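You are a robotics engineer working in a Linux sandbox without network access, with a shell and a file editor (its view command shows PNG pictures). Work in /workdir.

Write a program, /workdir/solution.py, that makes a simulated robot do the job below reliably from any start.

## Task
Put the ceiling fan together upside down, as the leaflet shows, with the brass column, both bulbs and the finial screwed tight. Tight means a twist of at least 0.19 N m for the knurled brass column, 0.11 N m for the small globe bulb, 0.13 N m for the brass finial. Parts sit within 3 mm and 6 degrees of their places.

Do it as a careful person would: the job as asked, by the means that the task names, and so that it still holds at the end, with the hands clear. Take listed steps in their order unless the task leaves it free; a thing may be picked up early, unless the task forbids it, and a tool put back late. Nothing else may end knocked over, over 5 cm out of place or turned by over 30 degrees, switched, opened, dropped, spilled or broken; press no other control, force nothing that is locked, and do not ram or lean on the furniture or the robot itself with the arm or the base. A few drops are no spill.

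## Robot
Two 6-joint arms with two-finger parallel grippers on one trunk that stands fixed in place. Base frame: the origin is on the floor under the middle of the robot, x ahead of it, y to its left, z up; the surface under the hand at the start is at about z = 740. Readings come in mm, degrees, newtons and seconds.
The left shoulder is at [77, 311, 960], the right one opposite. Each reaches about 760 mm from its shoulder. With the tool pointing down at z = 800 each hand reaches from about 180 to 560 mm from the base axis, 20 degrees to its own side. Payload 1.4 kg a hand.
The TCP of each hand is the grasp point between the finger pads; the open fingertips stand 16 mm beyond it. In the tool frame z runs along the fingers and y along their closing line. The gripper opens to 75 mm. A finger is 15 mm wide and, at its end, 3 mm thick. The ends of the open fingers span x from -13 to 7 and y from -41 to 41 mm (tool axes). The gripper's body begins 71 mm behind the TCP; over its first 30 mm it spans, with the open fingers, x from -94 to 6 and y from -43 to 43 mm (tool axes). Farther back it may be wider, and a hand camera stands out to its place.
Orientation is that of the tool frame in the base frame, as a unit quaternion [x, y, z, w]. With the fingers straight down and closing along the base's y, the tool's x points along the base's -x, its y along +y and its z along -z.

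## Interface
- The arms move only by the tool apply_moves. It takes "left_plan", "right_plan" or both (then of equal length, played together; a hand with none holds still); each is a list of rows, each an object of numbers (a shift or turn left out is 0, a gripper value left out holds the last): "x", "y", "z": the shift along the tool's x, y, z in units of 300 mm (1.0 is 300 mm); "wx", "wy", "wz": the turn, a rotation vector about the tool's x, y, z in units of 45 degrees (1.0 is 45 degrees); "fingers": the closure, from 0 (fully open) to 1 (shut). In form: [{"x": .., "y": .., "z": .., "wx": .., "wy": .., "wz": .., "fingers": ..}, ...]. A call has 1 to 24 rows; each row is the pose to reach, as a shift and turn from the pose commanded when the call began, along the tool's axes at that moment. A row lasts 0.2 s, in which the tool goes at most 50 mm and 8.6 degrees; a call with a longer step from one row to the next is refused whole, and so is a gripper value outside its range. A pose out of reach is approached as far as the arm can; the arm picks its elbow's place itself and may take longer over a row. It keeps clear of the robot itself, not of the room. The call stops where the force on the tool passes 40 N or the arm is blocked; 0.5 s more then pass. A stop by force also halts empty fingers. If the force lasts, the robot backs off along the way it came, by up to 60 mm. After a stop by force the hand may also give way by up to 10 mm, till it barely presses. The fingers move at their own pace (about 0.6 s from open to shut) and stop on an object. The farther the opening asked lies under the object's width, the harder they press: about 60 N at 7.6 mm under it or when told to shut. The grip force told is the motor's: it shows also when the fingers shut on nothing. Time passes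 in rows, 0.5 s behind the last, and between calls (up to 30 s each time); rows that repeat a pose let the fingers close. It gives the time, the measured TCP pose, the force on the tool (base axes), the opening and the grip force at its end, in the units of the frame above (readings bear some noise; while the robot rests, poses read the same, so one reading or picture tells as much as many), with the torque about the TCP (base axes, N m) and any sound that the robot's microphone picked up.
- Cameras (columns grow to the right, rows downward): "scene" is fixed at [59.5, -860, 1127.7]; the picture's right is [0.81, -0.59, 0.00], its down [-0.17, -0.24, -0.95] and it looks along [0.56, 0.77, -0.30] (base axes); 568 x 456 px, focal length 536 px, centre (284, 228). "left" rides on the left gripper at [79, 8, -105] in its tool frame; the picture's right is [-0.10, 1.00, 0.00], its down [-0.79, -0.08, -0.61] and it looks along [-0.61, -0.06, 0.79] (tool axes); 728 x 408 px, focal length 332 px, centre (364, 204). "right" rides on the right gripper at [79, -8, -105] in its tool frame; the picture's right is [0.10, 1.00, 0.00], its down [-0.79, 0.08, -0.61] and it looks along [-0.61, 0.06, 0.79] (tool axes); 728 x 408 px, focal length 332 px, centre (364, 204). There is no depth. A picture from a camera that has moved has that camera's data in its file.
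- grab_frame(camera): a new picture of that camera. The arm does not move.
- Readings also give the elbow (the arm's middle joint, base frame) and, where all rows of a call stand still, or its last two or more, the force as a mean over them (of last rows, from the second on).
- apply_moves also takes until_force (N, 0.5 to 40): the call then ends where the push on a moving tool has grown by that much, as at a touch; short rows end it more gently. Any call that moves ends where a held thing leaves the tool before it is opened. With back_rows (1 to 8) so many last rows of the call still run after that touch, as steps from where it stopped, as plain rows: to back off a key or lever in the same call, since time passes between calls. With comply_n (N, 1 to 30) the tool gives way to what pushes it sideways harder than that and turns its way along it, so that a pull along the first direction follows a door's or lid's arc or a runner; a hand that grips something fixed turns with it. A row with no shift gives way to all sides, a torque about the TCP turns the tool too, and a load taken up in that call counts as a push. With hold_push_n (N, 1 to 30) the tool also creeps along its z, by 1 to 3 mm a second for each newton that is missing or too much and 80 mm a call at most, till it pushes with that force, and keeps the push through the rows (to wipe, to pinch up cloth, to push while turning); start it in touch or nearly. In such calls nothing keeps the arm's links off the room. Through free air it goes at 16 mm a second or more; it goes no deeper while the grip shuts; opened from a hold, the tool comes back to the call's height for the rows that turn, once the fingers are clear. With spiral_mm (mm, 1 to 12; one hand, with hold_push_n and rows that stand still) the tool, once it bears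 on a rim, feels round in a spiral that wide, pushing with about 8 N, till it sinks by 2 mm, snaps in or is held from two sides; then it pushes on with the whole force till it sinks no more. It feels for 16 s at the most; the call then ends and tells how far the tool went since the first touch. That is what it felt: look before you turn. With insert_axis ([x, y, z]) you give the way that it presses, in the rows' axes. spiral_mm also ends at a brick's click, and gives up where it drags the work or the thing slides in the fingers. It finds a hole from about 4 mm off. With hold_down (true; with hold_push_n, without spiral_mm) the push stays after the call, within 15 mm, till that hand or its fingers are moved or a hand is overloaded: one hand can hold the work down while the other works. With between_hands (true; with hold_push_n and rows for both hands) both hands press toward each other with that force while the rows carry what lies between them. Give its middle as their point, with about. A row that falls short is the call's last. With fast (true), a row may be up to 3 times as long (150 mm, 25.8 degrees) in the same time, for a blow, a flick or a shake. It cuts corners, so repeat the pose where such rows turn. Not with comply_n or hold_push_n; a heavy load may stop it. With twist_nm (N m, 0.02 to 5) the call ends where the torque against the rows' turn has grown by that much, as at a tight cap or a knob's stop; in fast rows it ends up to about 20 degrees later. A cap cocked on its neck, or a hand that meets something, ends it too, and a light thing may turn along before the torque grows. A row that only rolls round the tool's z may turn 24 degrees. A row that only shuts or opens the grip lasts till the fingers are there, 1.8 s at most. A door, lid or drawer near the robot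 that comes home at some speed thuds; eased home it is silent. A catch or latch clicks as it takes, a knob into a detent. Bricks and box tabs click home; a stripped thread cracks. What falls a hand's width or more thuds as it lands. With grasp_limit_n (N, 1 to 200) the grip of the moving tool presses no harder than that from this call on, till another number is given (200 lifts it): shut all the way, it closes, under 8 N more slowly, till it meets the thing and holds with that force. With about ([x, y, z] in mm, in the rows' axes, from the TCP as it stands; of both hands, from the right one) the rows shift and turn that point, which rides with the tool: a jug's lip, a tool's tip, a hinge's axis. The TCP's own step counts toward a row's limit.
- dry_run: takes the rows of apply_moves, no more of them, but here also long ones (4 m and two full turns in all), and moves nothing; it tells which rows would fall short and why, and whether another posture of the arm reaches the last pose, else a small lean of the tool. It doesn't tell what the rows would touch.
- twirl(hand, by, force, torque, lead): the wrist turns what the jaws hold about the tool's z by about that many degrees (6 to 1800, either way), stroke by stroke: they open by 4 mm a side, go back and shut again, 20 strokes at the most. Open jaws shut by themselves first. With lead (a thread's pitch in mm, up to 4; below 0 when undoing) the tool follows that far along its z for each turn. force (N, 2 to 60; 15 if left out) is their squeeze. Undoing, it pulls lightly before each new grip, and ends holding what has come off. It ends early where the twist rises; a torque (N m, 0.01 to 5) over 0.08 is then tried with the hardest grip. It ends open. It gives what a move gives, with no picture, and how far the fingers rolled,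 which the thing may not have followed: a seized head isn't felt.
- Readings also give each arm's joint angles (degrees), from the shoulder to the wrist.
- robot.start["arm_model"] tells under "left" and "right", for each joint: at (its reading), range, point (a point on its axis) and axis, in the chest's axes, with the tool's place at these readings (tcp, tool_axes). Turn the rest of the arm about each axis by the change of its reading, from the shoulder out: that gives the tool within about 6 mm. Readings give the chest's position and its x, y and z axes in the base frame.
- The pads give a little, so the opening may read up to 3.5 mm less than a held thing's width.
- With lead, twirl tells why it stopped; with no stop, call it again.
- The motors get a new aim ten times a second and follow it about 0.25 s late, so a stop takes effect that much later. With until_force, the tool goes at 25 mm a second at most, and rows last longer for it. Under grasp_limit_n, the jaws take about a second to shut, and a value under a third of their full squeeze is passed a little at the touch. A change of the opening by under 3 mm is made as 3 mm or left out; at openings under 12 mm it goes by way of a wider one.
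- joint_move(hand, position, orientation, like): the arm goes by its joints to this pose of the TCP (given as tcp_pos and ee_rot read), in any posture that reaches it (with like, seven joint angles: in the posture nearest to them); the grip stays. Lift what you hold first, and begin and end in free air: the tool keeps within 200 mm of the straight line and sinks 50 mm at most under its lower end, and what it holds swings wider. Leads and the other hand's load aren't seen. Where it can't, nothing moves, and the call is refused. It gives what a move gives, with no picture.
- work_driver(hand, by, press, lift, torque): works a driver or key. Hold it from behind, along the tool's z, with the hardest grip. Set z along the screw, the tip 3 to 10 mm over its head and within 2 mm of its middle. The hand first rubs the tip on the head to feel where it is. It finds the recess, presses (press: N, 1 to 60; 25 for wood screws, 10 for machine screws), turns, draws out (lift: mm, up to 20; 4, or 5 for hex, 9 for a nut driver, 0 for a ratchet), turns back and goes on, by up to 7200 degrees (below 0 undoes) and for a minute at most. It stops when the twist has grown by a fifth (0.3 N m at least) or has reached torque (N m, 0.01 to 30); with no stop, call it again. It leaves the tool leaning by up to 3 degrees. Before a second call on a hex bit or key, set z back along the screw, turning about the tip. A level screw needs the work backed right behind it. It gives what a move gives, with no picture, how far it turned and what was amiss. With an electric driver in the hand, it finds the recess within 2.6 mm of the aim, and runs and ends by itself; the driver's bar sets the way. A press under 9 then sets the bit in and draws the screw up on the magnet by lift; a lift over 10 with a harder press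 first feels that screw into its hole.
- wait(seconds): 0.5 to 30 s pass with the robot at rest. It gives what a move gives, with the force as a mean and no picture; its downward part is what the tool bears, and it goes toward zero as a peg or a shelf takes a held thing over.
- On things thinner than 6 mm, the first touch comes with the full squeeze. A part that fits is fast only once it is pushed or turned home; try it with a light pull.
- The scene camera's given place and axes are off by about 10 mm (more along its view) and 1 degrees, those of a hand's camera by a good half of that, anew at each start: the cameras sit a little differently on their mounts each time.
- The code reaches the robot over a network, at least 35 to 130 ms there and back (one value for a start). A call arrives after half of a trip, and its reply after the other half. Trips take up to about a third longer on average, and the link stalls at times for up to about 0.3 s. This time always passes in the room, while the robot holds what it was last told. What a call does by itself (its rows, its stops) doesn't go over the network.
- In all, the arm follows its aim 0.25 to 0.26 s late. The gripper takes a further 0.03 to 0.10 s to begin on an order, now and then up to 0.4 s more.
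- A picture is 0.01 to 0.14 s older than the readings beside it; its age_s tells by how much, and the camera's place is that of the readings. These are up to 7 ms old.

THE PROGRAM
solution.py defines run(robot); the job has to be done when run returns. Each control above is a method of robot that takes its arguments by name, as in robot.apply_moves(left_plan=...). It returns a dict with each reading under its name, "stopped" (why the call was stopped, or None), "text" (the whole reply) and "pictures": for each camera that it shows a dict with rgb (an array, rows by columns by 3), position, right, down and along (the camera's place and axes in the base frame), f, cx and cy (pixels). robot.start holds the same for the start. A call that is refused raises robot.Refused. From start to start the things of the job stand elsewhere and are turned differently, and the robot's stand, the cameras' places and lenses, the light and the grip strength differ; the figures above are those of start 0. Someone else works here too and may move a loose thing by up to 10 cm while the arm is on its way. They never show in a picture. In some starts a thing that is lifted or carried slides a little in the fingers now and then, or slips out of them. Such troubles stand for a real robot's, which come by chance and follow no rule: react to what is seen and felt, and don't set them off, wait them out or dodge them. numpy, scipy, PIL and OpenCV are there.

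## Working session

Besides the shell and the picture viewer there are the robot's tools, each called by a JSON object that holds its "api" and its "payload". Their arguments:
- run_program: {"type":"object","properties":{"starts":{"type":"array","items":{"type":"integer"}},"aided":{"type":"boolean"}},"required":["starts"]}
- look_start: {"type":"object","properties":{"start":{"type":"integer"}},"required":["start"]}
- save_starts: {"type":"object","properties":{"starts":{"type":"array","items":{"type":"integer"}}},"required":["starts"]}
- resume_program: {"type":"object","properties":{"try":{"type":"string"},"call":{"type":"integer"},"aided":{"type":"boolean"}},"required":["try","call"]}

Start 0 reads:
t: 0.0
left_tcp_pos: [263.3, 466.8, 991.4]
left_ee_rot: [-0.005, 1.0, 0.004, -0.004]
left_contact_force: [-0.4, 0.3, 0.9]
left_torque: [0.02, 0.01, 0.0]
left_opening: 75.0
left_grasp_force: 0.0
left_joint angles: [-33.7, 5.8, 0.0, 95.9, 78.3, 90.7, -33.1]
left_elbow: [99.0, 326.0, 1222.9]
right_tcp_pos: [311.4, -119.1, 994.2]
right_ee_rot: [-0.009, 1.0, -0.002, 0.002]
right_contact_force: [-0.1, -0.1, 0.0]
right_torque: [-0.03, 0.0, -0.01]
right_opening: 75.0
right_grasp_force: 0.0
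right_joint angles: [31.8, 16.6, 0.0, 82.3, 81.1, 90.3, 30.7]
right_elbow: [141.1, -249.9, 1213.0]
chest position: [0.1, -0.0, 960.0]
chest axes: [[1.0, -0.0004, 0.0], [0.0004, 1.0, 0.0], [0.0, 0.0, 1.0]]
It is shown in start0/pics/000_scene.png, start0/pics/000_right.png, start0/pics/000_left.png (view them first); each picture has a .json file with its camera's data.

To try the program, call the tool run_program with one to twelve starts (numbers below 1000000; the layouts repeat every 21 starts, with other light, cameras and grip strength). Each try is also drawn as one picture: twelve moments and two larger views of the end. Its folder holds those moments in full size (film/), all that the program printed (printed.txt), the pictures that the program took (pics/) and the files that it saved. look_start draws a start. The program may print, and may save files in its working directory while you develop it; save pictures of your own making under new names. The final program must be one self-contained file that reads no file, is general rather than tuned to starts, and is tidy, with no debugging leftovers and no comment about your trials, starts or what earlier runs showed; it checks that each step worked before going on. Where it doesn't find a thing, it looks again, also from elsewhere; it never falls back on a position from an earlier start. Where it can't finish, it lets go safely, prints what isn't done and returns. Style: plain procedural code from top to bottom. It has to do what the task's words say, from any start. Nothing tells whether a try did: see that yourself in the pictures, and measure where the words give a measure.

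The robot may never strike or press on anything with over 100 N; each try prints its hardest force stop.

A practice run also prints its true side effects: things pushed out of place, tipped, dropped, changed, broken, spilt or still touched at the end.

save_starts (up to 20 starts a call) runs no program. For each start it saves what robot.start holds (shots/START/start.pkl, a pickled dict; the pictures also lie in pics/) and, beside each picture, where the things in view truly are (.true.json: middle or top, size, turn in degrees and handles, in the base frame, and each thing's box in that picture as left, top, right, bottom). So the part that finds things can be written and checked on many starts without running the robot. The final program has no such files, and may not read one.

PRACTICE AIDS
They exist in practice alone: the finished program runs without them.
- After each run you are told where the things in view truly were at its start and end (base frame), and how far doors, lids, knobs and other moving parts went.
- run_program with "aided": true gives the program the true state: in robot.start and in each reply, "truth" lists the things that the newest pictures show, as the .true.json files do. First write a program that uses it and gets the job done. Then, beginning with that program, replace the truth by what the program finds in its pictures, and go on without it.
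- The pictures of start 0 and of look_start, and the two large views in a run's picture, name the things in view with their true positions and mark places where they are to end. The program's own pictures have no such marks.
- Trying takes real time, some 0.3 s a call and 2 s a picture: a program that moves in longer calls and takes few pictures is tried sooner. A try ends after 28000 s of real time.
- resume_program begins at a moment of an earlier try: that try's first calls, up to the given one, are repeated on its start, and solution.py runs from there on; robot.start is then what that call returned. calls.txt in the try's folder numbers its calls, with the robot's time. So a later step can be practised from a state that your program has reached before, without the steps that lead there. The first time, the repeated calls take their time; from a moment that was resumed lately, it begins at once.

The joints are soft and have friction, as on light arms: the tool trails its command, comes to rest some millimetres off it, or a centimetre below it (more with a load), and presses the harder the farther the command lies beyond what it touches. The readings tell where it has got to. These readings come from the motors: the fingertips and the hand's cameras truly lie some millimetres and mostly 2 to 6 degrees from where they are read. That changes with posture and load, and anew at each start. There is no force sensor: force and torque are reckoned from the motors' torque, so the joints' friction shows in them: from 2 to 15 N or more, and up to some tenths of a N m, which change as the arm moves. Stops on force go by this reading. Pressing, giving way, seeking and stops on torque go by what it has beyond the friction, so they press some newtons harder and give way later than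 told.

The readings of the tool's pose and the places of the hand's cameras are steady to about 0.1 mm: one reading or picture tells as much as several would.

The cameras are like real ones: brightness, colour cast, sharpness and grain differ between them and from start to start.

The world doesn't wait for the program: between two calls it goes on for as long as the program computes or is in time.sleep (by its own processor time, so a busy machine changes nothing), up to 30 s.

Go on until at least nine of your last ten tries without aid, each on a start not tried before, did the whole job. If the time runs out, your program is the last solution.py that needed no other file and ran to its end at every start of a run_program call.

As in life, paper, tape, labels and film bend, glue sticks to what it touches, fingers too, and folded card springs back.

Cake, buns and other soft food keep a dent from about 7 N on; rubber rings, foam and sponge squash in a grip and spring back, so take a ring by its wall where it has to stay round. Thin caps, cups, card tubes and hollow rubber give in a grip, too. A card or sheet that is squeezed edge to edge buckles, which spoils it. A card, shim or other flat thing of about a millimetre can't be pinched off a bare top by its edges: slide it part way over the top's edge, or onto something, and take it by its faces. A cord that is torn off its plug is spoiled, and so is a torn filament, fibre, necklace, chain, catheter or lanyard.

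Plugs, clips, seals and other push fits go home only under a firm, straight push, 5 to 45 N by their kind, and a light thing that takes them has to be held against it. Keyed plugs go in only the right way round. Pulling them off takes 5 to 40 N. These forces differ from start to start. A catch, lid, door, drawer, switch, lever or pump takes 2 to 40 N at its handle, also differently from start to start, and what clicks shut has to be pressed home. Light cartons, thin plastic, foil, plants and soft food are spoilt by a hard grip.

```bash
cd /workdir; ls -laR . | head -50; cat start0/pics/*.json; nproc; free -g; python3 -V
```

```text
.:
total 16
drwxr-xr-x  4 agent agent 4096 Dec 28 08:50 .
drwxr-xr-x 22 root  root  4096 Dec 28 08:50 ..
drwxr-xr-x  2 agent agent 4096 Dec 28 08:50 pics
drwxr-xr-x  3 agent agent 4096 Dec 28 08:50 start0

./pics:
total 8
drwxr-xr-x 2 agent agent 4096 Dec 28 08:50 .
drwxr-xr-x 4 agent agent 4096 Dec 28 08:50 ..

./start0:
total 12
drwxr-xr-x 3 agent agent 4096 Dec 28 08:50 .
drwxr-xr-x 4 agent agent 4096 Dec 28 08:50 ..
drwxr-xr-x 2 agent agent 4096 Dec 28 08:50 pics

./start0/pics:
total 1260
drwxr-xr-x 2 agent agent   4096 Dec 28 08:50 .
drwxr-xr-x 3 agent agent   4096 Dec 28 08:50 ..
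-rw-r--r-- 1 agent agent    195 Jan  1  1970 000_left.json
-rw-r--r-- 1 agent agent 403077 Jan  1  1970 000_left.png
-rw-r--r-- 1 agent agent    196 Jan  1  1970 000_right.json
-rw-r--r-- 1 agent agent 484014 Jan  1  1970 000_right.png
-rw-r--r-- 1 agent agent    196 Jan  1  1970 000_scene.json
-rw-r--r-- 1 agent agent 374533 Jan  1  1970 000_scene.png
{"position": [184.2, 472.3, 1098.1], "right": [0.088, 0.9961, 0.0087], "down": [0.7925, -0.0753, 0.6052], "along": [0.6035, -0.0464, -0.796], "f": 332.2, "cx": 364.0, "cy": 204.0, "age_s": 0.034}{"position": [231.1, -128.7, 1099.0], "right": [-0.1149, 0.9933, -0.004], "down": [0.7833, 0.0931, 0.6146], "along": [0.611, 0.0676, -0.7888], "f": 332.2, "cx": 364.0, "cy": 204.0, "age_s": 0.048}{"position": [59.5, -860.0, 1127.7], "right": [0.8099, -0.5865, 0.0], "down": [-0.1746, -0.2411, -0.9547], "along": [0.5599, 0.7732, -0.2977], "f": 536.5, "cx": 284.0, "cy": 228.0, "age_s": 0.079}2
               total        used        free      shared  buff/cache   available
Mem:               3           0           3           0           0           3
Swap:              0           0           0
Python 3.13.15
```

View /workdir/start0/pics/000_scene.png

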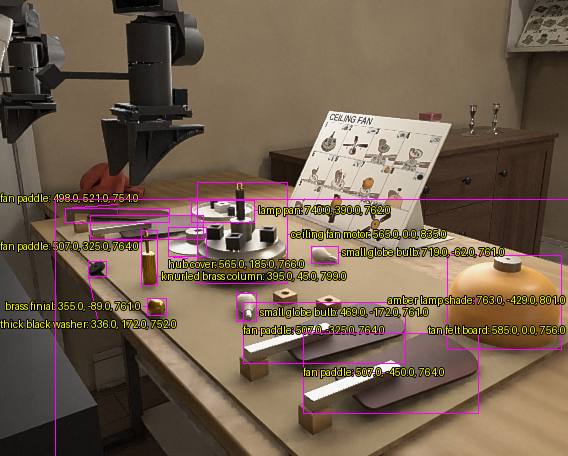

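View /workdir/start0/pics/000_right.png

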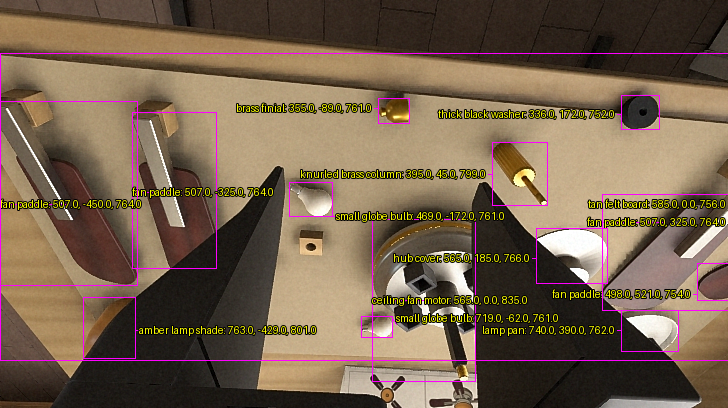

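View /workdir/start0/pics/000_left.png

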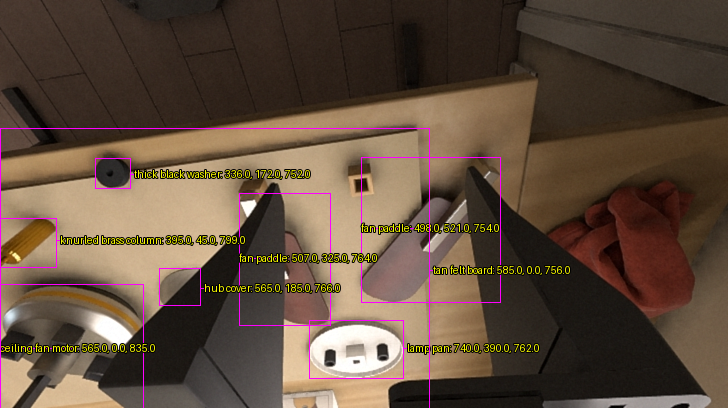

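{"api": "save_starts", "payload": {"starts": [0,1,2,3,4,5,6,7,8,9,10,11,12,13,14,15,16,17,18,19]}}

```text
shots/0: start.pkl, pics/000_scene.true.json, pics/000_right.true.json, pics/000_left.true.json
shots/1: start.pkl, pics/000_scene.true.json, pics/000_right.true.json, pics/000_left.true.json
shots/2: start.pkl, pics/000_scene.true.json, pics/000_right.true.json, pics/000_left.true.json
shots/3: start.pkl, pics/000_scene.true.json, pics/000_right.true.json, pics/000_left.true.json
shots/4: start.pkl, pics/000_scene.true.json, pics/000_right.true.json, pics/000_left.true.json
shots/5: start.pkl, pics/000_scene.true.json, pics/000_right.true.json, pics/000_left.true.json
shots/6: start.pkl, pics/000_scene.true.json, pics/000_right.true.json, pics/000_left.true.json
shots/7: start.pkl, pics/000_scene.true.json, pics/000_right.true.json, pics/000_left.true.json
shots/8: start.pkl, pics/000_scene.true.json, pics/000_right.true.json, pics/000_left.true.json
shots/9: start.pkl, pics/000_scene.true.json, pics/000_right.true.json, pics/000_left.true.json
shots/10: start.pkl, pics/000_scene.true.json, pics/000_right.true.json, pics/000_left.true.json
shots/11: start.pkl, pics/000_scene.true.json, pics/000_right.true.json, pics/000_left.true.json
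shots/12: start.pkl, pics/000_scene.true.json, pics/000_right.true.json, pics/000_left.true.json
shots/13: start.pkl, pics/000_scene.true.json, pics/000_right.true.json, pics/000_left.true.json
shots/14: start.pkl, pics/000_scene.true.json, pics/000_right.true.json, pics/000_left.true.json
shots/15: start.pkl, pics/000_scene.true.json, pics/000_right.true.json, pics/000_left.true.json
shots/16: start.pkl, pics/000_scene.true.json, pics/000_right.true.json, pics/000_left.true.json
shots/17: start.pkl, pics/000_scene.true.json, pics/000_right.true.json, pics/000_left.true.json
shots/18: start.pkl, pics/000_scene.true.json, pics/000_right.true.json, pics/000_left.true.json
shots/19: start.pkl, pics/000_scene.true.json, pics/000_right.true.json, pics/000_left.true.json
```

{"api": "look_start", "payload": {"start": 1}}

```text
t: 0.0
left_tcp_pos: [275.9, 444.4, 991.4]
left_ee_rot: [-0.006, 1.0, 0.001, -0.011]
left_contact_force: [-0.8, -0.4, 0.0]
left_torque: [-0.04, 0.0, 0.0]
left_opening: 74.9
left_grasp_force: 0.1
left_joint angles: [-28.8, 6.5, 0.0, 95.4, 79.2, 90.6, -28.1]
left_elbow: [103.8, 323.9, 1222.0]
right_tcp_pos: [283.4, -180.0, 1021.3]
right_ee_rot: [-0.004, 1.0, -0.004, 0.002]
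right_contact_force: [0.2, -0.1, 0.7]
right_torque: [0.0, 0.0, -0.03]
right_opening: 74.9
right_grasp_force: 0.1
right_joint angles: [24.6, 5.3, 0.0, 89.6, 85.1, 90.6, 24.1]
right_elbow: [100.0, -281.9, 1222.9]
chest position: [0.1, -0.2, 959.8]
chest axes: [[1.0, -0.0004, 0.0], [0.0004, 1.0, 0.0], [0.0, 0.0, 1.0]]
pictures: runs/002_start1/pics/000_scene.png, runs/002_start1/pics/000_right.png, runs/002_start1/pics/000_left.png
```

```bash
cd /workdir; ls -R shots/0 runs; for f in shots/0/pics/*.true.json; do echo $f; cat $f; echo; done; python3 -c "
import pickle
d=pickle.load(open('shots/0/start.pkl','rb'))
for k,v in d.items():
    if k!='pictures': print(k,repr(v))
print({k:{a:(b if a!='rgb' else b.shape) for a,b in v.items()} for k,v in d['pictures'].items()})
"; pip list 2>/dev/null
```

```text
runs:
002_start1

runs/002_start1:
pics

runs/002_start1/pics:
000_left.json
000_left.png
000_right.json
000_right.png
000_scene.json
000_scene.png

shots/0:
pics
start.pkl

shots/0/pics:
000_left.json
000_left.png
000_left.true.json
000_right.json
000_right.png
000_right.true.json
000_scene.json
000_scene.png
000_scene.true.json
shots/0/pics/000_left.true.json
{"time_s": 0.0, "things": [{"name": "ceiling fan motor", "centre": [565.0, 0.0, 835.0], "size": [172.0, 172.0, 172.0], "yaw": -90.0, "tilt": 0, "foot_top_z": [749.0, 921.0], "box": [0, 284, 143, 408]}, {"name": "fan paddle", "centre": [498.0, 521.0, 754.0], "size": [267.0, 89.0, 36.0], "yaw": -35.0, "tilt": 11, "foot_top_z": [724.0, 785.0], "box": [361, 157, 500, 302]}, {"name": "fan paddle", "centre": [507.0, 325.0, 764.0], "size": [267.0, 89.0, 36.0], "yaw": 0.0, "tilt": 3, "foot_top_z": [739.0, 788.0], "box": [239, 193, 330, 325]}, {"name": "fan paddle", "centre": [507.0, -325.0, 764.0], "size": [267.0, 89.0, 36.0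], "yaw": 0.0, "tilt": 3, "foot_top_z": [739.0, 788.0]}, {"name": "fan paddle", "centre": [507.0, -450.0, 764.0], "size": [267.0, 89.0, 36.0], "yaw": 0.0, "tilt": 3, "foot_top_z": [739.0, 788.0]}, {"name": "hub cover", "centre": [565.0, 185.0, 766.0], "size": [136.0, 136.0, 34.0], "yaw": -90.0, "tilt": 0, "foot_top_z": [749.0, 783.0], "box": [159, 268, 200, 305]}, {"name": "lamp pan", "centre": [740.0, 390.0, 762.0], "size": [168.0, 168.0, 26.0], "yaw": -90.0, "tilt": 0, "foot_top_z": [749.0, 775.0], "box": [309, 320, 403, 378]}, {"name": "amber lamp shade", "centre": [763.0, -429.0, 801.0], "size": [156.0, 152.0, 104.0], "yaw": -96.0, "tilt": 0, "foot_top_z": [749.0, 853.0]}, {"name": "thick black washer", "centre": [336.0, 172.0, 752.0], "size": [34.0, 34.0, 9.0], "yaw": 125.0, "tilt": 29, "foot_top_z": [737.0, 767.0], "box": [95, 158, 130, 188]}, {"name": "knurled brass column", "centre": [395.0, 45.0, 799.0], "size": [24.0, 24.0, 101.0], "yaw": -90.0, "tilt": 0, "foot_top_z": [749.0, 850.0], "box": [0, 218, 56, 267]}, {"name": "small globe bulb", "centre": [469.0, -172.0, 761.0], "size": [32.0, 32.0, 54.0], "yaw": -84.0, "tilt": 74, "foot_top_z": [736.0, 786.0]}, {"name": "small globe bulb", "centre": [719.0, -62.0, 761.0], "size": [32.0, 32.0, 54.0], "yaw": -24.0, "tilt": 74, "foot_top_z": [736.0, 786.0]}, {"name": "brass finial", "centre": [355.0, -89.0, 761.0], "size": [24.0, 24.0, 29.0], "yaw": -170.0, "tilt": 90, "foot_top_z": [744.0, 778.0]}, {"name": "tan felt board", "centre": [585.0, 0.0, 756.0], "size": [1040.0, 490.0, 33.0], "yaw": -90.0, "tilt": 0, "foot_top_z": [740.0, 773.0], "box": [0, 128, 429, 408]}]}
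shots/0/pics/000_right.true.json
{"time_s": 0.0, "things": [{"name": "ceiling fan motor", "centre": [565.0, 0.0, 835.0], "size": [172.0, 172.0, 172.0], "yaw": -90.0, "tilt": 0, "foot_top_z": [749.0, 921.0], "box": [372, 219, 475, 381]}, {"name": "fan paddle", "centre": [498.0, 521.0, 754.0], "size": [267.0, 89.0, 36.0], "yaw": -35.0, "tilt": 11, "foot_top_z": [724.0, 785.0], "box": [697, 263, 728, 300]}, {"name": "fan paddle", "centre": [507.0, 325.0, 764.0], "size": [267.0, 89.0, 36.0], "yaw": 0.0, "tilt": 3, "foot_top_z": [739.0, 788.0], "box": [602, 194, 728, 310]}, {"name": "fan paddle", "centre": [507.0, -325.0, 764.0], "size": [267.0, 89.0, 36.0], "yaw": 0.0, "tilt": 3, "foot_top_z": [739.0, 788.0], "box": [132, 112, 216, 268]}, {"name": "fan paddle", "centre": [507.0, -450.0, 764.0], "size": [267.0, 89.0, 36.0], "yaw": 0.0, "tilt": 3, "foot_top_z": [739.0, 788.0], "box": [0, 101, 137, 285]}, {"name": "hub cover", "centre": [565.0, 185.0, 766.0], "size": [136.0, 136.0, 34.0], "yaw": -90.0, "tilt": 0, "foot_top_z": [749.0, 783.0], "box": [536, 228, 607, 283]}, {"name": "lamp pan", "centre": [740.0, 390.0, 762.0], "size": [168.0, 168.0, 26.0], "yaw": -90.0, "tilt": 0, "foot_top_z": [749.0, 775.0], "box": [621, 310, 678, 351]}, {"name": "amber lamp shade", "centre": [763.0, -429.0, 801.0], "size": [156.0, 152.0, 104.0], "yaw": -96.0, "tilt": 0, "foot_top_z": [749.0, 853.0], "box": [83, 297, 135, 358]}, {"name": "thick black washer", "centre": [336.0, 172.0, 752.0], "size": [34.0, 34.0, 9.0], "yaw": 125.0, "tilt": 29, "foot_top_z": [737.0, 767.0], "box": [621, 95, 659, 129]}, {"name": "knurled brass column", "centre": [395.0, 45.0, 799.0], "size": [24.0, 24.0, 101.0], "yaw": -90.0, "tilt": 0, "foot_top_z": [749.0, 850.0], "box": [492, 142, 547, 205]}, {"name": "small globe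 bulb", "centre": [469.0, -172.0, 761.0], "size": [32.0, 32.0, 54.0], "yaw": -84.0, "tilt": 74, "foot_top_z": [736.0, 786.0], "box": [289, 182, 332, 216]}, {"name": "small globe bulb", "centre": [719.0, -62.0, 761.0], "size": [32.0, 32.0, 54.0], "yaw": -24.0, "tilt": 74, "foot_top_z": [736.0, 786.0], "box": [361, 316, 392, 337]}, {"name": "brass finial", "centre": [355.0, -89.0, 761.0], "size": [24.0, 24.0, 29.0], "yaw": -170.0, "tilt": 90, "foot_top_z": [744.0, 778.0], "box": [378, 98, 409, 123]}, {"name": "tan felt board", "centre": [585.0, 0.0, 756.0], "size": [1040.0, 490.0, 33.0], "yaw": -90.0, "tilt": 0, "foot_top_z": [740.0, 773.0], "box": [0, 53, 728, 360]}]}
shots/0/pics/000_scene.true.json
{"time_s": 0.0, "things": [{"name": "ceiling fan motor", "centre": [565.0, 0.0, 835.0], "size": [172.0, 172.0, 172.0], "yaw": -90.0, "tilt": 0, "foot_top_z": [749.0, 921.0], "box": [197, 182, 287, 283]}, {"name": "fan paddle", "centre": [498.0, 521.0, 754.0], "size": [267.0, 89.0, 36.0], "yaw": -35.0, "tilt": 11, "foot_top_z": [724.0, 785.0], "box": [65, 208, 169, 222]}, {"name": "fan paddle", "centre": [507.0, 325.0, 764.0], "size": [267.0, 89.0, 36.0], "yaw": 0.0, "tilt": 3, "foot_top_z": [739.0, 788.0], "box": [90, 215, 203, 239]}, {"name": "fan paddle", "centre": [507.0, -325.0, 764.0], "size": [267.0, 89.0, 36.0], "yaw": 0.0, "tilt": 3, "foot_top_z": [739.0, 788.0], "box": [243, 302, 405, 363]}, {"name": "fan paddle", "centre": [507.0, -450.0, 764.0], "size": [267.0, 89.0, 36.0], "yaw": 0.0, "tilt": 3, "foot_top_z": [739.0, 788.0], "box": [303, 333, 478, 413]}, {"name": "hub cover", "centre": [565.0, 185.0, 766.0], "size": [136.0, 136.0, 34.0], "yaw": -90.0, "tilt": 0, "foot_top_z": [749.0, 783.0], "box": [168, 227, 206, 256]}, {"name": "lamp pan", "centre": [740.0, 390.0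, 762.0], "size": [168.0, 168.0, 26.0], "yaw": -90.0, "tilt": 0, "foot_top_z": [749.0, 775.0], "box": [191, 200, 254, 222]}, {"name": "amber lamp shade", "centre": [763.0, -429.0, 801.0], "size": [156.0, 152.0, 104.0], "yaw": -96.0, "tilt": 0, "foot_top_z": [749.0, 853.0], "box": [447, 255, 561, 349]}, {"name": "thick black washer", "centre": [336.0, 172.0, 752.0], "size": [34.0, 34.0, 9.0], "yaw": 125.0, "tilt": 29, "foot_top_z": [737.0, 767.0], "box": [88, 261, 106, 276]}, {"name": "knurled brass column", "centre": [395.0, 45.0, 799.0], "size": [24.0, 24.0, 101.0], "yaw": -90.0, "tilt": 0, "foot_top_z": [749.0, 850.0], "box": [141, 230, 157, 285]}, {"name": "small globe bulb", "centre": [469.0, -172.0, 761.0], "size": [32.0, 32.0, 54.0], "yaw": -84.0, "tilt": 74, "foot_top_z": [736.0, 786.0], "box": [236, 293, 256, 321]}, {"name": "small globe bulb", "centre": [719.0, -62.0, 761.0], "size": [32.0, 32.0, 54.0], "yaw": -24.0, "tilt": 74, "foot_top_z": [736.0, 786.0], "box": [311, 246, 338, 263]}, {"name": "brass finial", "centre": [355.0, -89.0, 761.0], "size": [24.0, 24.0, 29.0], "yaw": -170.0, "tilt": 90, "foot_top_z": [744.0, 778.0], "box": [147, 298, 166, 315]}, {"name": "tan felt board", "centre": [585.0, 0.0, 756.0], "size": [1040.0, 490.0, 33.0], "yaw": -90.0, "tilt": 0, "foot_top_z": [740.0, 773.0], "box": [55, 199, 568, 456]}]}
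stopped None
text 't: 0.0\nleft_tcp_pos: [263.3, 466.8, 991.4]\nleft_ee_rot: [-0.005, 1.0, 0.004, -0.004]\nleft_contact_force: [-0.4, 0.3, 0.9]\nleft_torque: [0.02, 0.01, 0.0]\nleft_opening: 75.0\nleft_grasp_force: 0.0\nleft_joint angles: [-33.7, 5.8, 0.0, 95.9, 78.3, 90.7, -33.1]\nleft_elbow: [99.0, 326.0, 1222.9]\nright_tcp_pos: [311.4, -119.1, 994.2]\nright_ee_rot: [-0.009, 1.0, -0.002, 0.002]\nright_contact_force: [-0.1, -0.1, 0.0]\nright_torque: [-0.03, 0.0, -0.01]\nright_opening: 75.0\nright_grasp_force: 0.0\nright_joint angles: [31.8, 16.6, 0.0, 82.3, 81.1, 90.3, 30.7]\nright_elbow: [141.1, -249.9, 1213.0]\nchest position: [0.1, -0.0, 960.0]\nchest axes: [[1.0, -0.0004, 0.0], [0.0004, 1.0, 0.0], [0.0, 0.0, 1.0]]'
t 0.0
left_tcp_pos [263.3, 466.8, 991.4]
left_ee_rot [-0.005, 1.0, 0.004, -0.004]
left_contact_force [-0.4, 0.3, 0.9]
left_torque [0.02, 0.01, 0.0]
left_opening 75.0
left_grasp_force 0.0
left_joint angles [-33.7, 5.8, 0.0, 95.9, 78.3, 90.7, -33.1]
left_elbow [99.0, 326.0, 1222.9]
right_tcp_pos [311.4, -119.1, 994.2]
right_ee_rot [-0.009, 1.0, -0.002, 0.002]
right_contact_force [-0.1, -0.1, 0.0]
right_torque [-0.03, 0.0, -0.01]
right_opening 75.0
right_grasp_force 0.0
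right_joint angles [31.8, 16.6, 0.0, 82.3, 81.1, 90.3, 30.7]
right_elbow [141.1, -249.9, 1213.0]
chest position [0.1, -0.0, 960.0]
chest axes [[1.0, -0.0004, 0.0], [0.0004, 1.0, 0.0], [0.0, 0.0, 1.0]]
arm_model {'left': {'at': [-33.73, 5.82, 0.0, 95.95, 78.34, 90.71, -33.1], 'range': [[-148.0, 173.0], [-88.0, 118.0], [0.0, 0.0], [2.0, 175.0], [-88.0, 88.0], [2.0, 178.0], [-118.0, 118.0]], 'point': [[60.0, 300.0, -40.9], [76.6, 311.1, 0.0], [76.6, 311.1, 0.0], [98.9, 325.9, 262.6], [308.6, 465.9, 271.4], [341.3, 487.8, 197.3], [308.1, 466.2, 162.1]], 'axis': [[0.0, 0.0, -1.0], [-0.5553, 0.8317, 0.0], [0.0, 0.0, 0.0], [-0.5553, 0.8317, 0.0], [-0.5553, 0.8317, 0.0], [0.8317, 0.5553, -0.0018], [0.0084, -0.0093, 0.9999]], 'slides': [False, False, False, False, False, False, False], 'tcp': [263.0, 466.9, 31.5], 'tool_axes': [[-0.9999, -0.0111, 0.0083], [-0.011, 0.9999, 0.0094], [-0.0084, 0.0093, -0.9999]]}, 'right': {'at': [31.76, 16.61, 0.0, 82.28, 81.06, 90.28, 30.66], 'range': [[-148.0, 173.0], [-88.0, 118.0], [0.0, 0.0], [2.0, 175.0], [-88.0, 88.0], [2.0, 178.0], [-118.0, 118.0]], 'point': [[60.0, -300.0, -40.9], [77.0, -289.5, 0.0], [77.0, -289.5, 0.0], [141.2, -249.7, 253.0], [354.9, -117.4, 274.4], [388.5, -96.6, 200.4], [355.0, -117.5, 165.1]], 'axis': [[0.0, 0.0, 1.0], [-0.5264, 0.8502, 0.0], [0.0, 0.0, 0.0], [-0.5264, 0.8502, 0.0], [-0.5264, 0.8502, 0.0], [-0.8502, -0.5264, -0.0009], [0.0033, -0.0037, -1.0]], 'slides': [False, False, False, False, False, False, False], 'tcp': [311.5, -118.9, 34.0], 'tool_axes': [[-0.9998, -0.0192, -0.0032], [-0.0192, 0.9998, -0.0038], [0.0033, -0.0037, -1.0]]}}
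{'scene': {'position': array([  59.5, -860. , 1127.7]), 'right': array([ 0.8099, -0.5865,  0.    ]), 'down': array([-0.1746, -0.2411, -0.9547]), 'along': array([ 0.5599,  0.7732, -0.2977]), 'f': 536.5, 'cx': 284.0, 'cy': 228.0, 'age_s': 0.079, 'rgb': (456, 568, 3)}, 'right': {'position': array([ 231.1, -128.7, 1099. ]), 'right': array([-0.1149,  0.9933, -0.004 ]), 'down': array([0.7833, 0.0931, 0.6146]), 'along': array([ 0.611 ,  0.0676, -0.7888]), 'f': 332.2, 'cx': 364.0, 'cy': 204.0, 'age_s': 0.048, 'rgb': (408, 728, 3)}, 'left': {'position': array([ 184.2,  472.3, 1098.1]), 'right': array([0.088 , 0.9961, 0.0087]), 'down': array([ 0.7925, -0.0753,  0.6052]), 'along': array([ 0.6035, -0.0464, -0.796 ]), 'f': 332.2, 'cx': 364.0, 'cy': 204.0, 'age_s': 0.034, 'rgb': (408, 728, 3)}}
```

View /workdir/runs/002_start1/pics/000_scene.png

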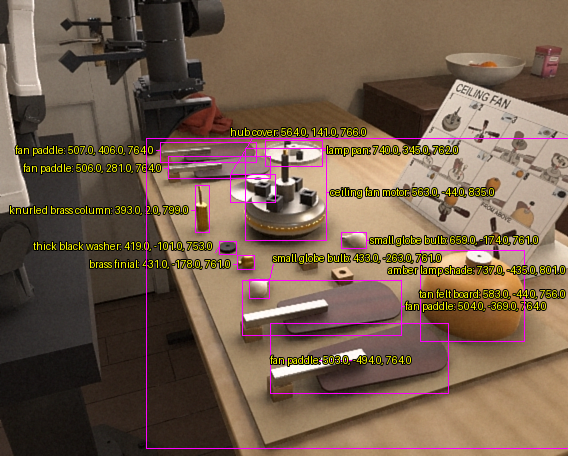

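{"api": "save_starts", "payload": {"starts": [20,21,22,23,24,25,26,27,28,29,30,31,32,33,34,35,36,37,38,39]}}

```text
shots/20: start.pkl, pics/000_scene.true.json, pics/000_right.true.json, pics/000_left.true.json
shots/21: start.pkl, pics/000_scene.true.json, pics/000_right.true.json, pics/000_left.true.json
shots/22: start.pkl, pics/000_scene.true.json, pics/000_right.true.json, pics/000_left.true.json
shots/23: start.pkl, pics/000_scene.true.json, pics/000_right.true.json, pics/000_left.true.json
shots/24: start.pkl, pics/000_scene.true.json, pics/000_right.true.json, pics/000_left.true.json
shots/25: start.pkl, pics/000_scene.true.json, pics/000_right.true.json, pics/000_left.true.json
shots/26: start.pkl, pics/000_scene.true.json, pics/000_right.true.json, pics/000_left.true.json
shots/27: start.pkl, pics/000_scene.true.json, pics/000_right.true.json, pics/000_left.true.json
shots/28: start.pkl, pics/000_scene.true.json, pics/000_right.true.json, pics/000_left.true.json
shots/29: start.pkl, pics/000_scene.true.json, pics/000_right.true.json, pics/000_left.true.json
shots/30: start.pkl, pics/000_scene.true.json, pics/000_right.true.json, pics/000_left.true.json
shots/31: start.pkl, pics/000_scene.true.json, pics/000_right.true.json, pics/000_left.true.json
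shots/32: start.pkl, pics/000_scene.true.json, pics/000_right.true.json, pics/000_left.true.json
shots/33: start.pkl, pics/000_scene.true.json, pics/000_right.true.json, pics/000_left.true.json
shots/34: start.pkl, pics/000_scene.true.json, pics/000_right.true.json, pics/000_left.true.json
shots/35: start.pkl, pics/000_scene.true.json, pics/000_right.true.json, pics/000_left.true.json
shots/36: start.pkl, pics/000_scene.true.json, pics/000_right.true.json, pics/000_left.true.json
shots/37: start.pkl, pics/000_scene.true.json, pics/000_right.true.json, pics/000_left.true.json
shots/38: start.pkl, pics/000_scene.true.json, pics/000_right.true.json, pics/000_left.true.json
shots/39: start.pkl, pics/000_scene.true.json, pics/000_right.true.json, pics/000_left.true.json
```

```bash
cd /workdir; python3 -c "
import json,pickle
for s in range(23):
    try: th=json.load(open(f'shots/{s}/pics/000_scene.true.json'))['things']
    except: continue
    print('---',s)
    for t in th: print('   ',t['name'][:18].ljust(18),t['centre'],t['yaw'],t['tilt'], end=' |')
    print()
" | sed 's/\.0//g; s/  */ /g'; pip list 2>/dev/null; python3 -c "import cv2,scipy,numpy;print(cv2.__version__,scipy.__version__,numpy.__version__)"; which gcc g++ cc
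```

```text
--- 0
 ceiling fan motor [565, 0, 835] -90 0 | fan paddle [498, 521, 754] -35 11 | fan paddle [507, 325, 764] 0 3 | fan paddle [507, -325, 764] 0 3 | fan paddle [507, -450, 764] 0 3 | hub cover [565, 185, 766] -90 0 | lamp pan [740, 390, 762] -90 0 | amber lamp shade [763, -429, 801] -96 0 | thick black washer [336, 172, 752] 125 29 | knurled brass colu [395, 45, 799] -90 0 | small globe bulb [469, -172, 761] -84 74 | small globe bulb [719, -62, 761] -24 74 | brass finial [355, -89, 761] -170 90 | tan felt board [585, 0, 756] -90 0 |
--- 1
 ceiling fan motor [563, -44, 835] -90 0 | fan paddle [507, 406, 764] 0 3 | fan paddle [506, 281, 764] 0 3 | fan paddle [504, -369, 764] 0 3 | fan paddle [503, -494, 764] 0 3 | hub cover [564, 141, 766] -90 0 | lamp pan [740, 345, 762] -90 0 | amber lamp shade [737, -435, 801] -90 0 | thick black washer [419, -101, 753] -64 0 | knurled brass colu [393, 2, 799] -90 0 | small globe bulb [433, -263, 761] 77 74 | small globe bulb [659, -174, 761] 89 74 | brass finial [431, -178, 761] 91 90 | tan felt board [583, -44, 756] -90 0 |
--- 2
 ceiling fan motor [565, -50, 835] -90 0 | fan paddle [507, 400, 764] 0 3 | fan paddle [507, 275, 764] 0 3 | fan paddle [507, -375, 764] 0 3 | fan paddle [507, -500, 764] 0 3 | hub cover [565, 135, 766] -90 0 | lamp pan [743, 397, 762] 91 0 | amber lamp shade [779, -489, 801] -101 0 | thick black washer [345, -117, 753] -81 0 | knurled brass colu [395, -5, 799] -90 0 | small globe bulb [481, -172, 761] 9 74 | small globe bulb [729, -37, 761] 50 74 | brass finial [539, -167, 761] 86 90 | tan felt board [585, -50, 756] -90 0 |
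--- 3
 ceiling fan motor [543, -52, 835] 18 0 | fan paddle [504, 404, 764] 1 3 | fan paddle [506, 279, 764] 1 3 | fan paddle [516, -370, 764] 1 3 | fan paddle [518, -495, 764] 1 3 | hub cover [566, 140, 766] -89 0 | lamp pan [738, 348, 762] -89 0 | amber lamp shade [750, -432, 801] -89 0 | thick black washer [361, -54, 753] -76 0 | knurled brass colu [398, -2, 799] -89 0 | small globe bulb [434, -298, 761] -174 74 | small globe bulb [642, -210, 761] 103 74 | brass finial [521, -272, 761] -167 90 |
--- 4
 ceiling fan motor [565, -50, 835] -90 0 | fan paddle [533, 498, 753] -7 22 | fan paddle [507, 275, 764] 0 3 | fan paddle [507, -375, 764] 0 3 | fan paddle [507, -500, 764] 0 3 | hub cover [565, 135, 766] -90 0 | lamp pan [740, 340, 762] -90 0 | amber lamp shade [743, -467, 801] -99 0 | thick black washer [429, 64, 753] -18 0 | knurled brass colu [395, -5, 799] -90 0 | small globe bulb [441, -207, 761] 126 74 | small globe bulb [787, -271, 761] 21 74 | brass finial [358, -269, 761] -129 90 |
--- 5
 ceiling fan motor [563, -46, 835] -89 0 | fan paddle [500, 403, 764] 1 3 | fan paddle [502, 278, 764] 1 3 | fan paddle [509, -372, 764] 1 3 | fan paddle [510, -497, 764] 1 3 | hub cover [561, 139, 766] -89 0 | lamp pan [734, 346, 762] -89 0 | amber lamp shade [770, -322, 801] -91 0 | thick black washer [354, 64, 753] -67 0 | knurled brass colu [393, -3, 799] -89 0 | small globe bulb [351, -276, 760] 143 70 | small globe bulb [643, -270, 761] 136 74 | brass finial [483, -261, 761] -113 90 | tan felt board [583, -46, 756] -89 0 |
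--- 6
 ceiling fan motor [515, 0, 835] -90 0 | fan paddle [457, 450, 764] 0 3 | fan paddle [457, 325, 764] 0 3 | fan paddle [457, -325, 764] 0 3 | fan paddle [457, -450, 764] 0 3 | hub cover [447, 181, 766] -175 0 | lamp pan [690, 390, 762] -90 0 | amber lamp shade [710, -329, 801] 151 0 | thick black washer [324, -42, 753] 32 0 | knurled brass colu [345, 45, 799] -90 0 | small globe bulb [446, -198, 761] 172 74 | small globe bulb [539, -171, 761] -129 74 | brass finial [328, -188, 761] -110 90 | tan felt board [535, 0, 756] -90 0 |
--- 7
 ceiling fan motor [565, -50, 835] -90 0 | fan paddle [507, 400, 764] 0 3 | fan paddle [507, 275, 764] 0 3 | fan paddle [507, -375, 764] 0 3 | fan paddle [506, -500, 764] 0 3 | hub cover [565, 135, 766] -90 0 | lamp pan [740, 340, 762] -90 0 | amber lamp shade [740, -440, 801] -90 0 | thick black washer [347, 53, 753] -104 0 | knurled brass colu [395, -5, 799] -90 0 | small globe bulb [449, -233, 761] -77 74 | small globe bulb [667, -271, 761] 34 74 | brass finial [493, -292, 761] -126 90 | tan felt board [585, -50, 756] -90 0 |
--- 8
 ceiling fan motor [519, -14, 835] -88 0 | fan paddle [447, 434, 764] 2 3 | fan paddle [451, 309, 764] 2 3 | fan paddle [470, -341, 764] 2 3 | fan paddle [474, -466, 764] 2 3 | hub cover [513, 170, 766] -88 0 | lamp pan [682, 381, 762] -88 0 | amber lamp shade [706, -399, 801] -88 0 | thick black washer [359, 109, 753] -144 0 | knurled brass colu [348, 25, 799] -88 0 | small globe bulb [482, -225, 761] 151 74 | small globe bulb [658, -145, 761] -77 74 | brass finial [428, -136, 761] 66 90 | tan felt board [539, -14, 756] -88 0 |
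--- 9
 ceiling fan motor [565, -50, 835] -90 0 | fan paddle [507, 400, 764] 0 3 | fan paddle [507, 275, 764] 0 3 | fan paddle [507, -375, 764] 0 3 | fan paddle [506, -500, 764] 0 3 | hub cover [565, 135, 766] -90 0 | lamp pan [740, 340, 762] -90 0 | amber lamp shade [740, -440, 801] -90 0 | thick black washer [343, -78, 753] -99 0 | knurled brass colu [395, -5, 799] -90 0 | small globe bulb [426, -131, 761] 128 74 | small globe bulb [680, -239, 761] -166 74 | brass finial [363, -205, 761] 51 90 | tan felt board [585, -50, 756] -90 0 |
--- 10
 ceiling fan motor [565, -37, 835] -89 0 | fan paddle [500, 413, 764] 1 3 | fan paddle [502, 288, 764] 1 3 | fan paddle [511, -362, 764] 1 3 | fan paddle [512, -487, 764] 1 3 | hub cover [491, 136, 766] 7 0 | lamp pan [735, 355, 762] -89 0 | amber lamp shade [751, -378, 801] 4 0 | thick black washer [357, 146, 753] 57 0 | knurled brass colu [394, 6, 799] -89 0 | small globe bulb [461, -210, 761] -51 74 | small globe bulb [663, -262, 761] -116 74 | brass finial [380, -137, 761] -98 90 | tan felt board [585, -37, 756] -89 0 |
--- 11
 ceiling fan motor [565, -50, 835] -90 0 | fan paddle [507, 400, 764] 0 3 | fan paddle [507, 275, 764] 0 3 | fan paddle [507, -375, 764] 0 3 | fan paddle [506, -500, 764] 0 3 | hub cover [565, 135, 766] -90 0 | lamp pan [740, 340, 762] -90 0 | amber lamp shade [754, -450, 801] -17 0 | thick black washer [439, -60, 753] -167 0 | knurled brass colu [395, -5, 799] -90 0 | small globe bulb [452, -252, 761] -147 74 | small globe bulb [633, -182, 761] 8 74 | brass finial [355, -246, 761] -134 90 | tan felt board [585, -50, 756] -90 0 |
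--- 12
 ceiling fan motor [515, 1, 835] -89 0 | fan paddle [450, 450, 764] 1 3 | fan paddle [452, 325, 764] 1 3 | fan paddle [462, -325, 764] 1 3 | fan paddle [464, -450, 764] 1 3 | hub cover [512, 186, 766] -89 0 | lamp pan [684, 394, 762] -89 0 | amber lamp shade [696, -386, 801] -89 0 | thick black washer [332, -42, 753] 159 0 | knurled brass colu [344, 43, 799] -89 0 | small globe bulb [407, -213, 761] -128 74 | small globe bulb [540, -165, 761] -117 74 | brass finial [492, -115, 761] -27 90 | tan felt board [535, 1, 756] -89 0 |
--- 13
 ceiling fan motor [565, -50, 835] -90 0 | fan paddle [507, 400, 764] 0 3 | fan paddle [507, 275, 764] 0 3 | fan paddle [507, -375, 764] 0 3 | fan paddle [506, -500, 764] 0 3 | hub cover [565, 135, 766] -90 0 | lamp pan [740, 340, 762] -90 0 | amber lamp shade [765, -377, 801] 65 0 | thick black washer [397, 56, 753] -140 0 | knurled brass colu [395, -5, 799] -90 0 | small globe bulb [518, -164, 761] 94 74 | small globe bulb [574, -203, 761] 93 74 | brass finial [448, -282, 761] 177 90 | tan felt board [585, -50, 756] -90 0 |
--- 14
 ceiling fan motor [565, -50, 835] -90 0 | fan paddle [507, 400, 764] 0 3 | fan paddle [507, 275, 764] 0 3 | fan paddle [507, -375, 764] 0 3 | fan paddle [506, -500, 764] 0 3 | hub cover [565, 135, 766] -90 0 | lamp pan [740, 340, 762] -90 0 | amber lamp shade [740, -440, 801] -90 0 | thick black washer [377, 119, 753] -105 0 | knurled brass colu [395, -5, 799] -90 0 | small globe bulb [468, -226, 761] 35 74 | small globe bulb [723, -42, 761] -19 74 | brass finial [469, -291, 761] -137 90 |
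--- 15
 ceiling fan motor [515, 0, 835] -90 0 | fan paddle [457, 450, 764] 0 3 | fan paddle [457, 325, 764] 0 3 | fan paddle [457, -325, 764] 0 3 | fan paddle [457, -450, 764] 0 3 | hub cover [515, 185, 766] -90 0 | lamp pan [690, 390, 762] -90 0 | amber lamp shade [714, -389, 801] 148 0 | thick black washer [360, -54, 753] -143 0 | knurled brass colu [345, 45, 799] -90 0 | small globe bulb [503, -250, 761] -54 74 | small globe bulb [677, -194, 761] 22 74 | brass finial [341, -135, 761] -150 90 |
--- 16
 ceiling fan motor [555, -70, 835] 177 0 | fan paddle [507, 400, 764] 0 3 | fan paddle [507, 275, 764] 0 3 | fan paddle [507, -375, 764] 0 3 | fan paddle [506, -500, 764] 0 3 | hub cover [565, 135, 766] -90 0 | lamp pan [740, 340, 762] -90 0 | amber lamp shade [768, -329, 801] 12 0 | thick black washer [404, 156, 753] 163 0 | knurled brass colu [395, -5, 799] -90 0 | small globe bulb [517, -246, 761] 141 74 | small globe bulb [668, -212, 761] -68 74 | brass finial [408, -229, 761] 139 90 | tan felt board [585, -50, 756] -90 0 |
--- 17
 ceiling fan motor [515, 0, 835] -90 0 | fan paddle [457, 450, 764] 0 3 | fan paddle [457, 325, 764] 0 3 | fan paddle [457, -325, 764] 0 3 | fan paddle [457, -450, 764] 0 3 | hub cover [515, 185, 766] -90 0 | lamp pan [690, 390, 762] -90 0 | amber lamp shade [727, -340, 801] 19 0 | thick black washer [312, -26, 753] 169 0 | knurled brass colu [345, 45, 799] -90 0 | small globe bulb [459, -225, 761] 158 74 | small globe bulb [667, -55, 761] 2 74 | brass finial [332, -121, 761] 49 90 | tan felt board [535, 0, 756] -90 0 |
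--- 18
 ceiling fan motor [565, -50, 835] -90 0 | fan paddle [507, 400, 764] 0 3 | fan paddle [507, 275, 764] 0 3 | fan paddle [507, -375, 764] 0 3 | fan paddle [507, -500, 764] 0 3 | hub cover [565, 135, 766] -90 0 | lamp pan [740, 340, 762] -90 0 | amber lamp shade [776, -456, 801] -150 0 | thick black washer [338, 86, 753] 172 32 | knurled brass colu [395, -5, 799] -90 0 | small globe bulb [448, -287, 761] -47 74 | small globe bulb [684, -195, 761] 42 74 | brass finial [502, -237, 761] -136 90 | tan felt board [585, -50, 756] -90 0 |
--- 19
 ceiling fan motor [565, -50, 835] -90 0 | fan paddle [507, 400, 764] 0 3 | fan paddle [507, 275, 764] 0 3 | fan paddle [507, -375, 764] 0 3 | fan paddle [506, -500, 764] 0 3 | hub cover [565, 135, 766] -90 0 | lamp pan [740, 340, 762] -90 0 | amber lamp shade [776, -477, 801] -63 0 | thick black washer [391, 160, 753] 64 0 | knurled brass colu [395, -5, 799] -90 0 | small globe bulb [426, -204, 761] 170 74 | small globe bulb [564, -180, 761] -37 74 | brass finial [427, -273, 761] -155 90 |
--- 20
 ceiling fan motor [515, -10, 835] -91 0 | fan paddle [446, 503, 754] -28 11 | fan paddle [460, 315, 764] -1 3 | fan paddle [453, -335, 764] -1 3 | fan paddle [452, -460, 764] -1 3 | hub cover [516, 175, 766] -91 0 | lamp pan [693, 378, 762] -91 0 | amber lamp shade [714, -436, 801] 10 0 | thick black washer [294, 115, 753] -15 0 | knurled brass colu [345, 36, 799] -91 0 | small globe bulb [412, -221, 761] -154 74 | small globe bulb [588, -238, 761] -143 74 | brass finial [328, -235, 761] -82 90 | tan felt board [535, -11, 756] -91 0 |
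--- 21
 ceiling fan motor [565, 0, 835] -90 0 | fan paddle [498, 521, 754] -35 11 | fan paddle [507, 325, 764] 0 3 | fan paddle [507, -325, 764] 0 3 | fan paddle [507, -450, 764] 0 3 | hub cover [565, 185, 766] -90 0 | lamp pan [740, 390, 762] -90 0 | amber lamp shade [763, -429, 801] -96 0 | thick black washer [336, 172, 752] 125 29 | knurled brass colu [395, 45, 799] -90 0 | small globe bulb [469, -172, 761] -84 74 | small globe bulb [719, -62, 761] -24 74 | brass finial [355, -89, 761] -170 90 | tan felt board [585, 0, 756] -90 0 |
--- 22
 ceiling fan motor [563, -44, 835] -90 0 | fan paddle [507, 407, 764] 0 3 | fan paddle [506, 282, 764] 0 3 | fan paddle [504, -368, 764] 0 3 | fan paddle [503, -493, 764] 0 3 | hub cover [564, 141, 766] -90 0 | lamp pan [740, 346, 762] -90 0 | amber lamp shade [737, -434, 801] -90 0 | thick black washer [419, -101, 753] -64 0 | knurled brass colu [393, 2, 799] -90 0 | small globe bulb [433, -262, 761] 77 74 | small globe bulb [659, -174, 761] 89 74 | brass finial [431, -178, 761] 91 90 |
4.12.0 1.16.1 2.3.5which: no gcc in (/usr/local/sbin:/usr/local/bin:/usr/sbin:/usr/bin:/sbin:/bin)
which: no g++ in (/usr/local/sbin:/usr/local/bin:/usr/sbin:/usr/bin:/sbin:/bin)
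which: no cc in (/usr/local/sbin:/usr/local/bin:/usr/sbin:/usr/bin:/sbin:/bin)
```

```bash
cd /workdir; mkdir -p v; python3 -c "
import cv2,numpy as np
ims=[cv2.imread(f'shots/{s}/pics/000_scene.png') for s in range(12)]
print([i.shape for i in ims])
ims=[cv2.resize(i,(568,456)) for i in ims]
cv2.imwrite('v/a.png',np.vstack([np.hstack(ims[i*3:i*3+3]) for i in range(3)]))
cv2.imwrite('v/b.png',cv2.resize(ims[0],None,fx=3,fy=3,interpolation=cv2.INTER_CUBIC))
"
```

```text
[(456, 568, 3), (456, 568, 3), (456, 568, 3), (456, 568, 3), (456, 568, 3), (456, 568, 3), (456, 568, 3), (456, 568, 3), (456, 568, 3), (456, 568, 3), (456, 568, 3), (456, 568, 3)]
```

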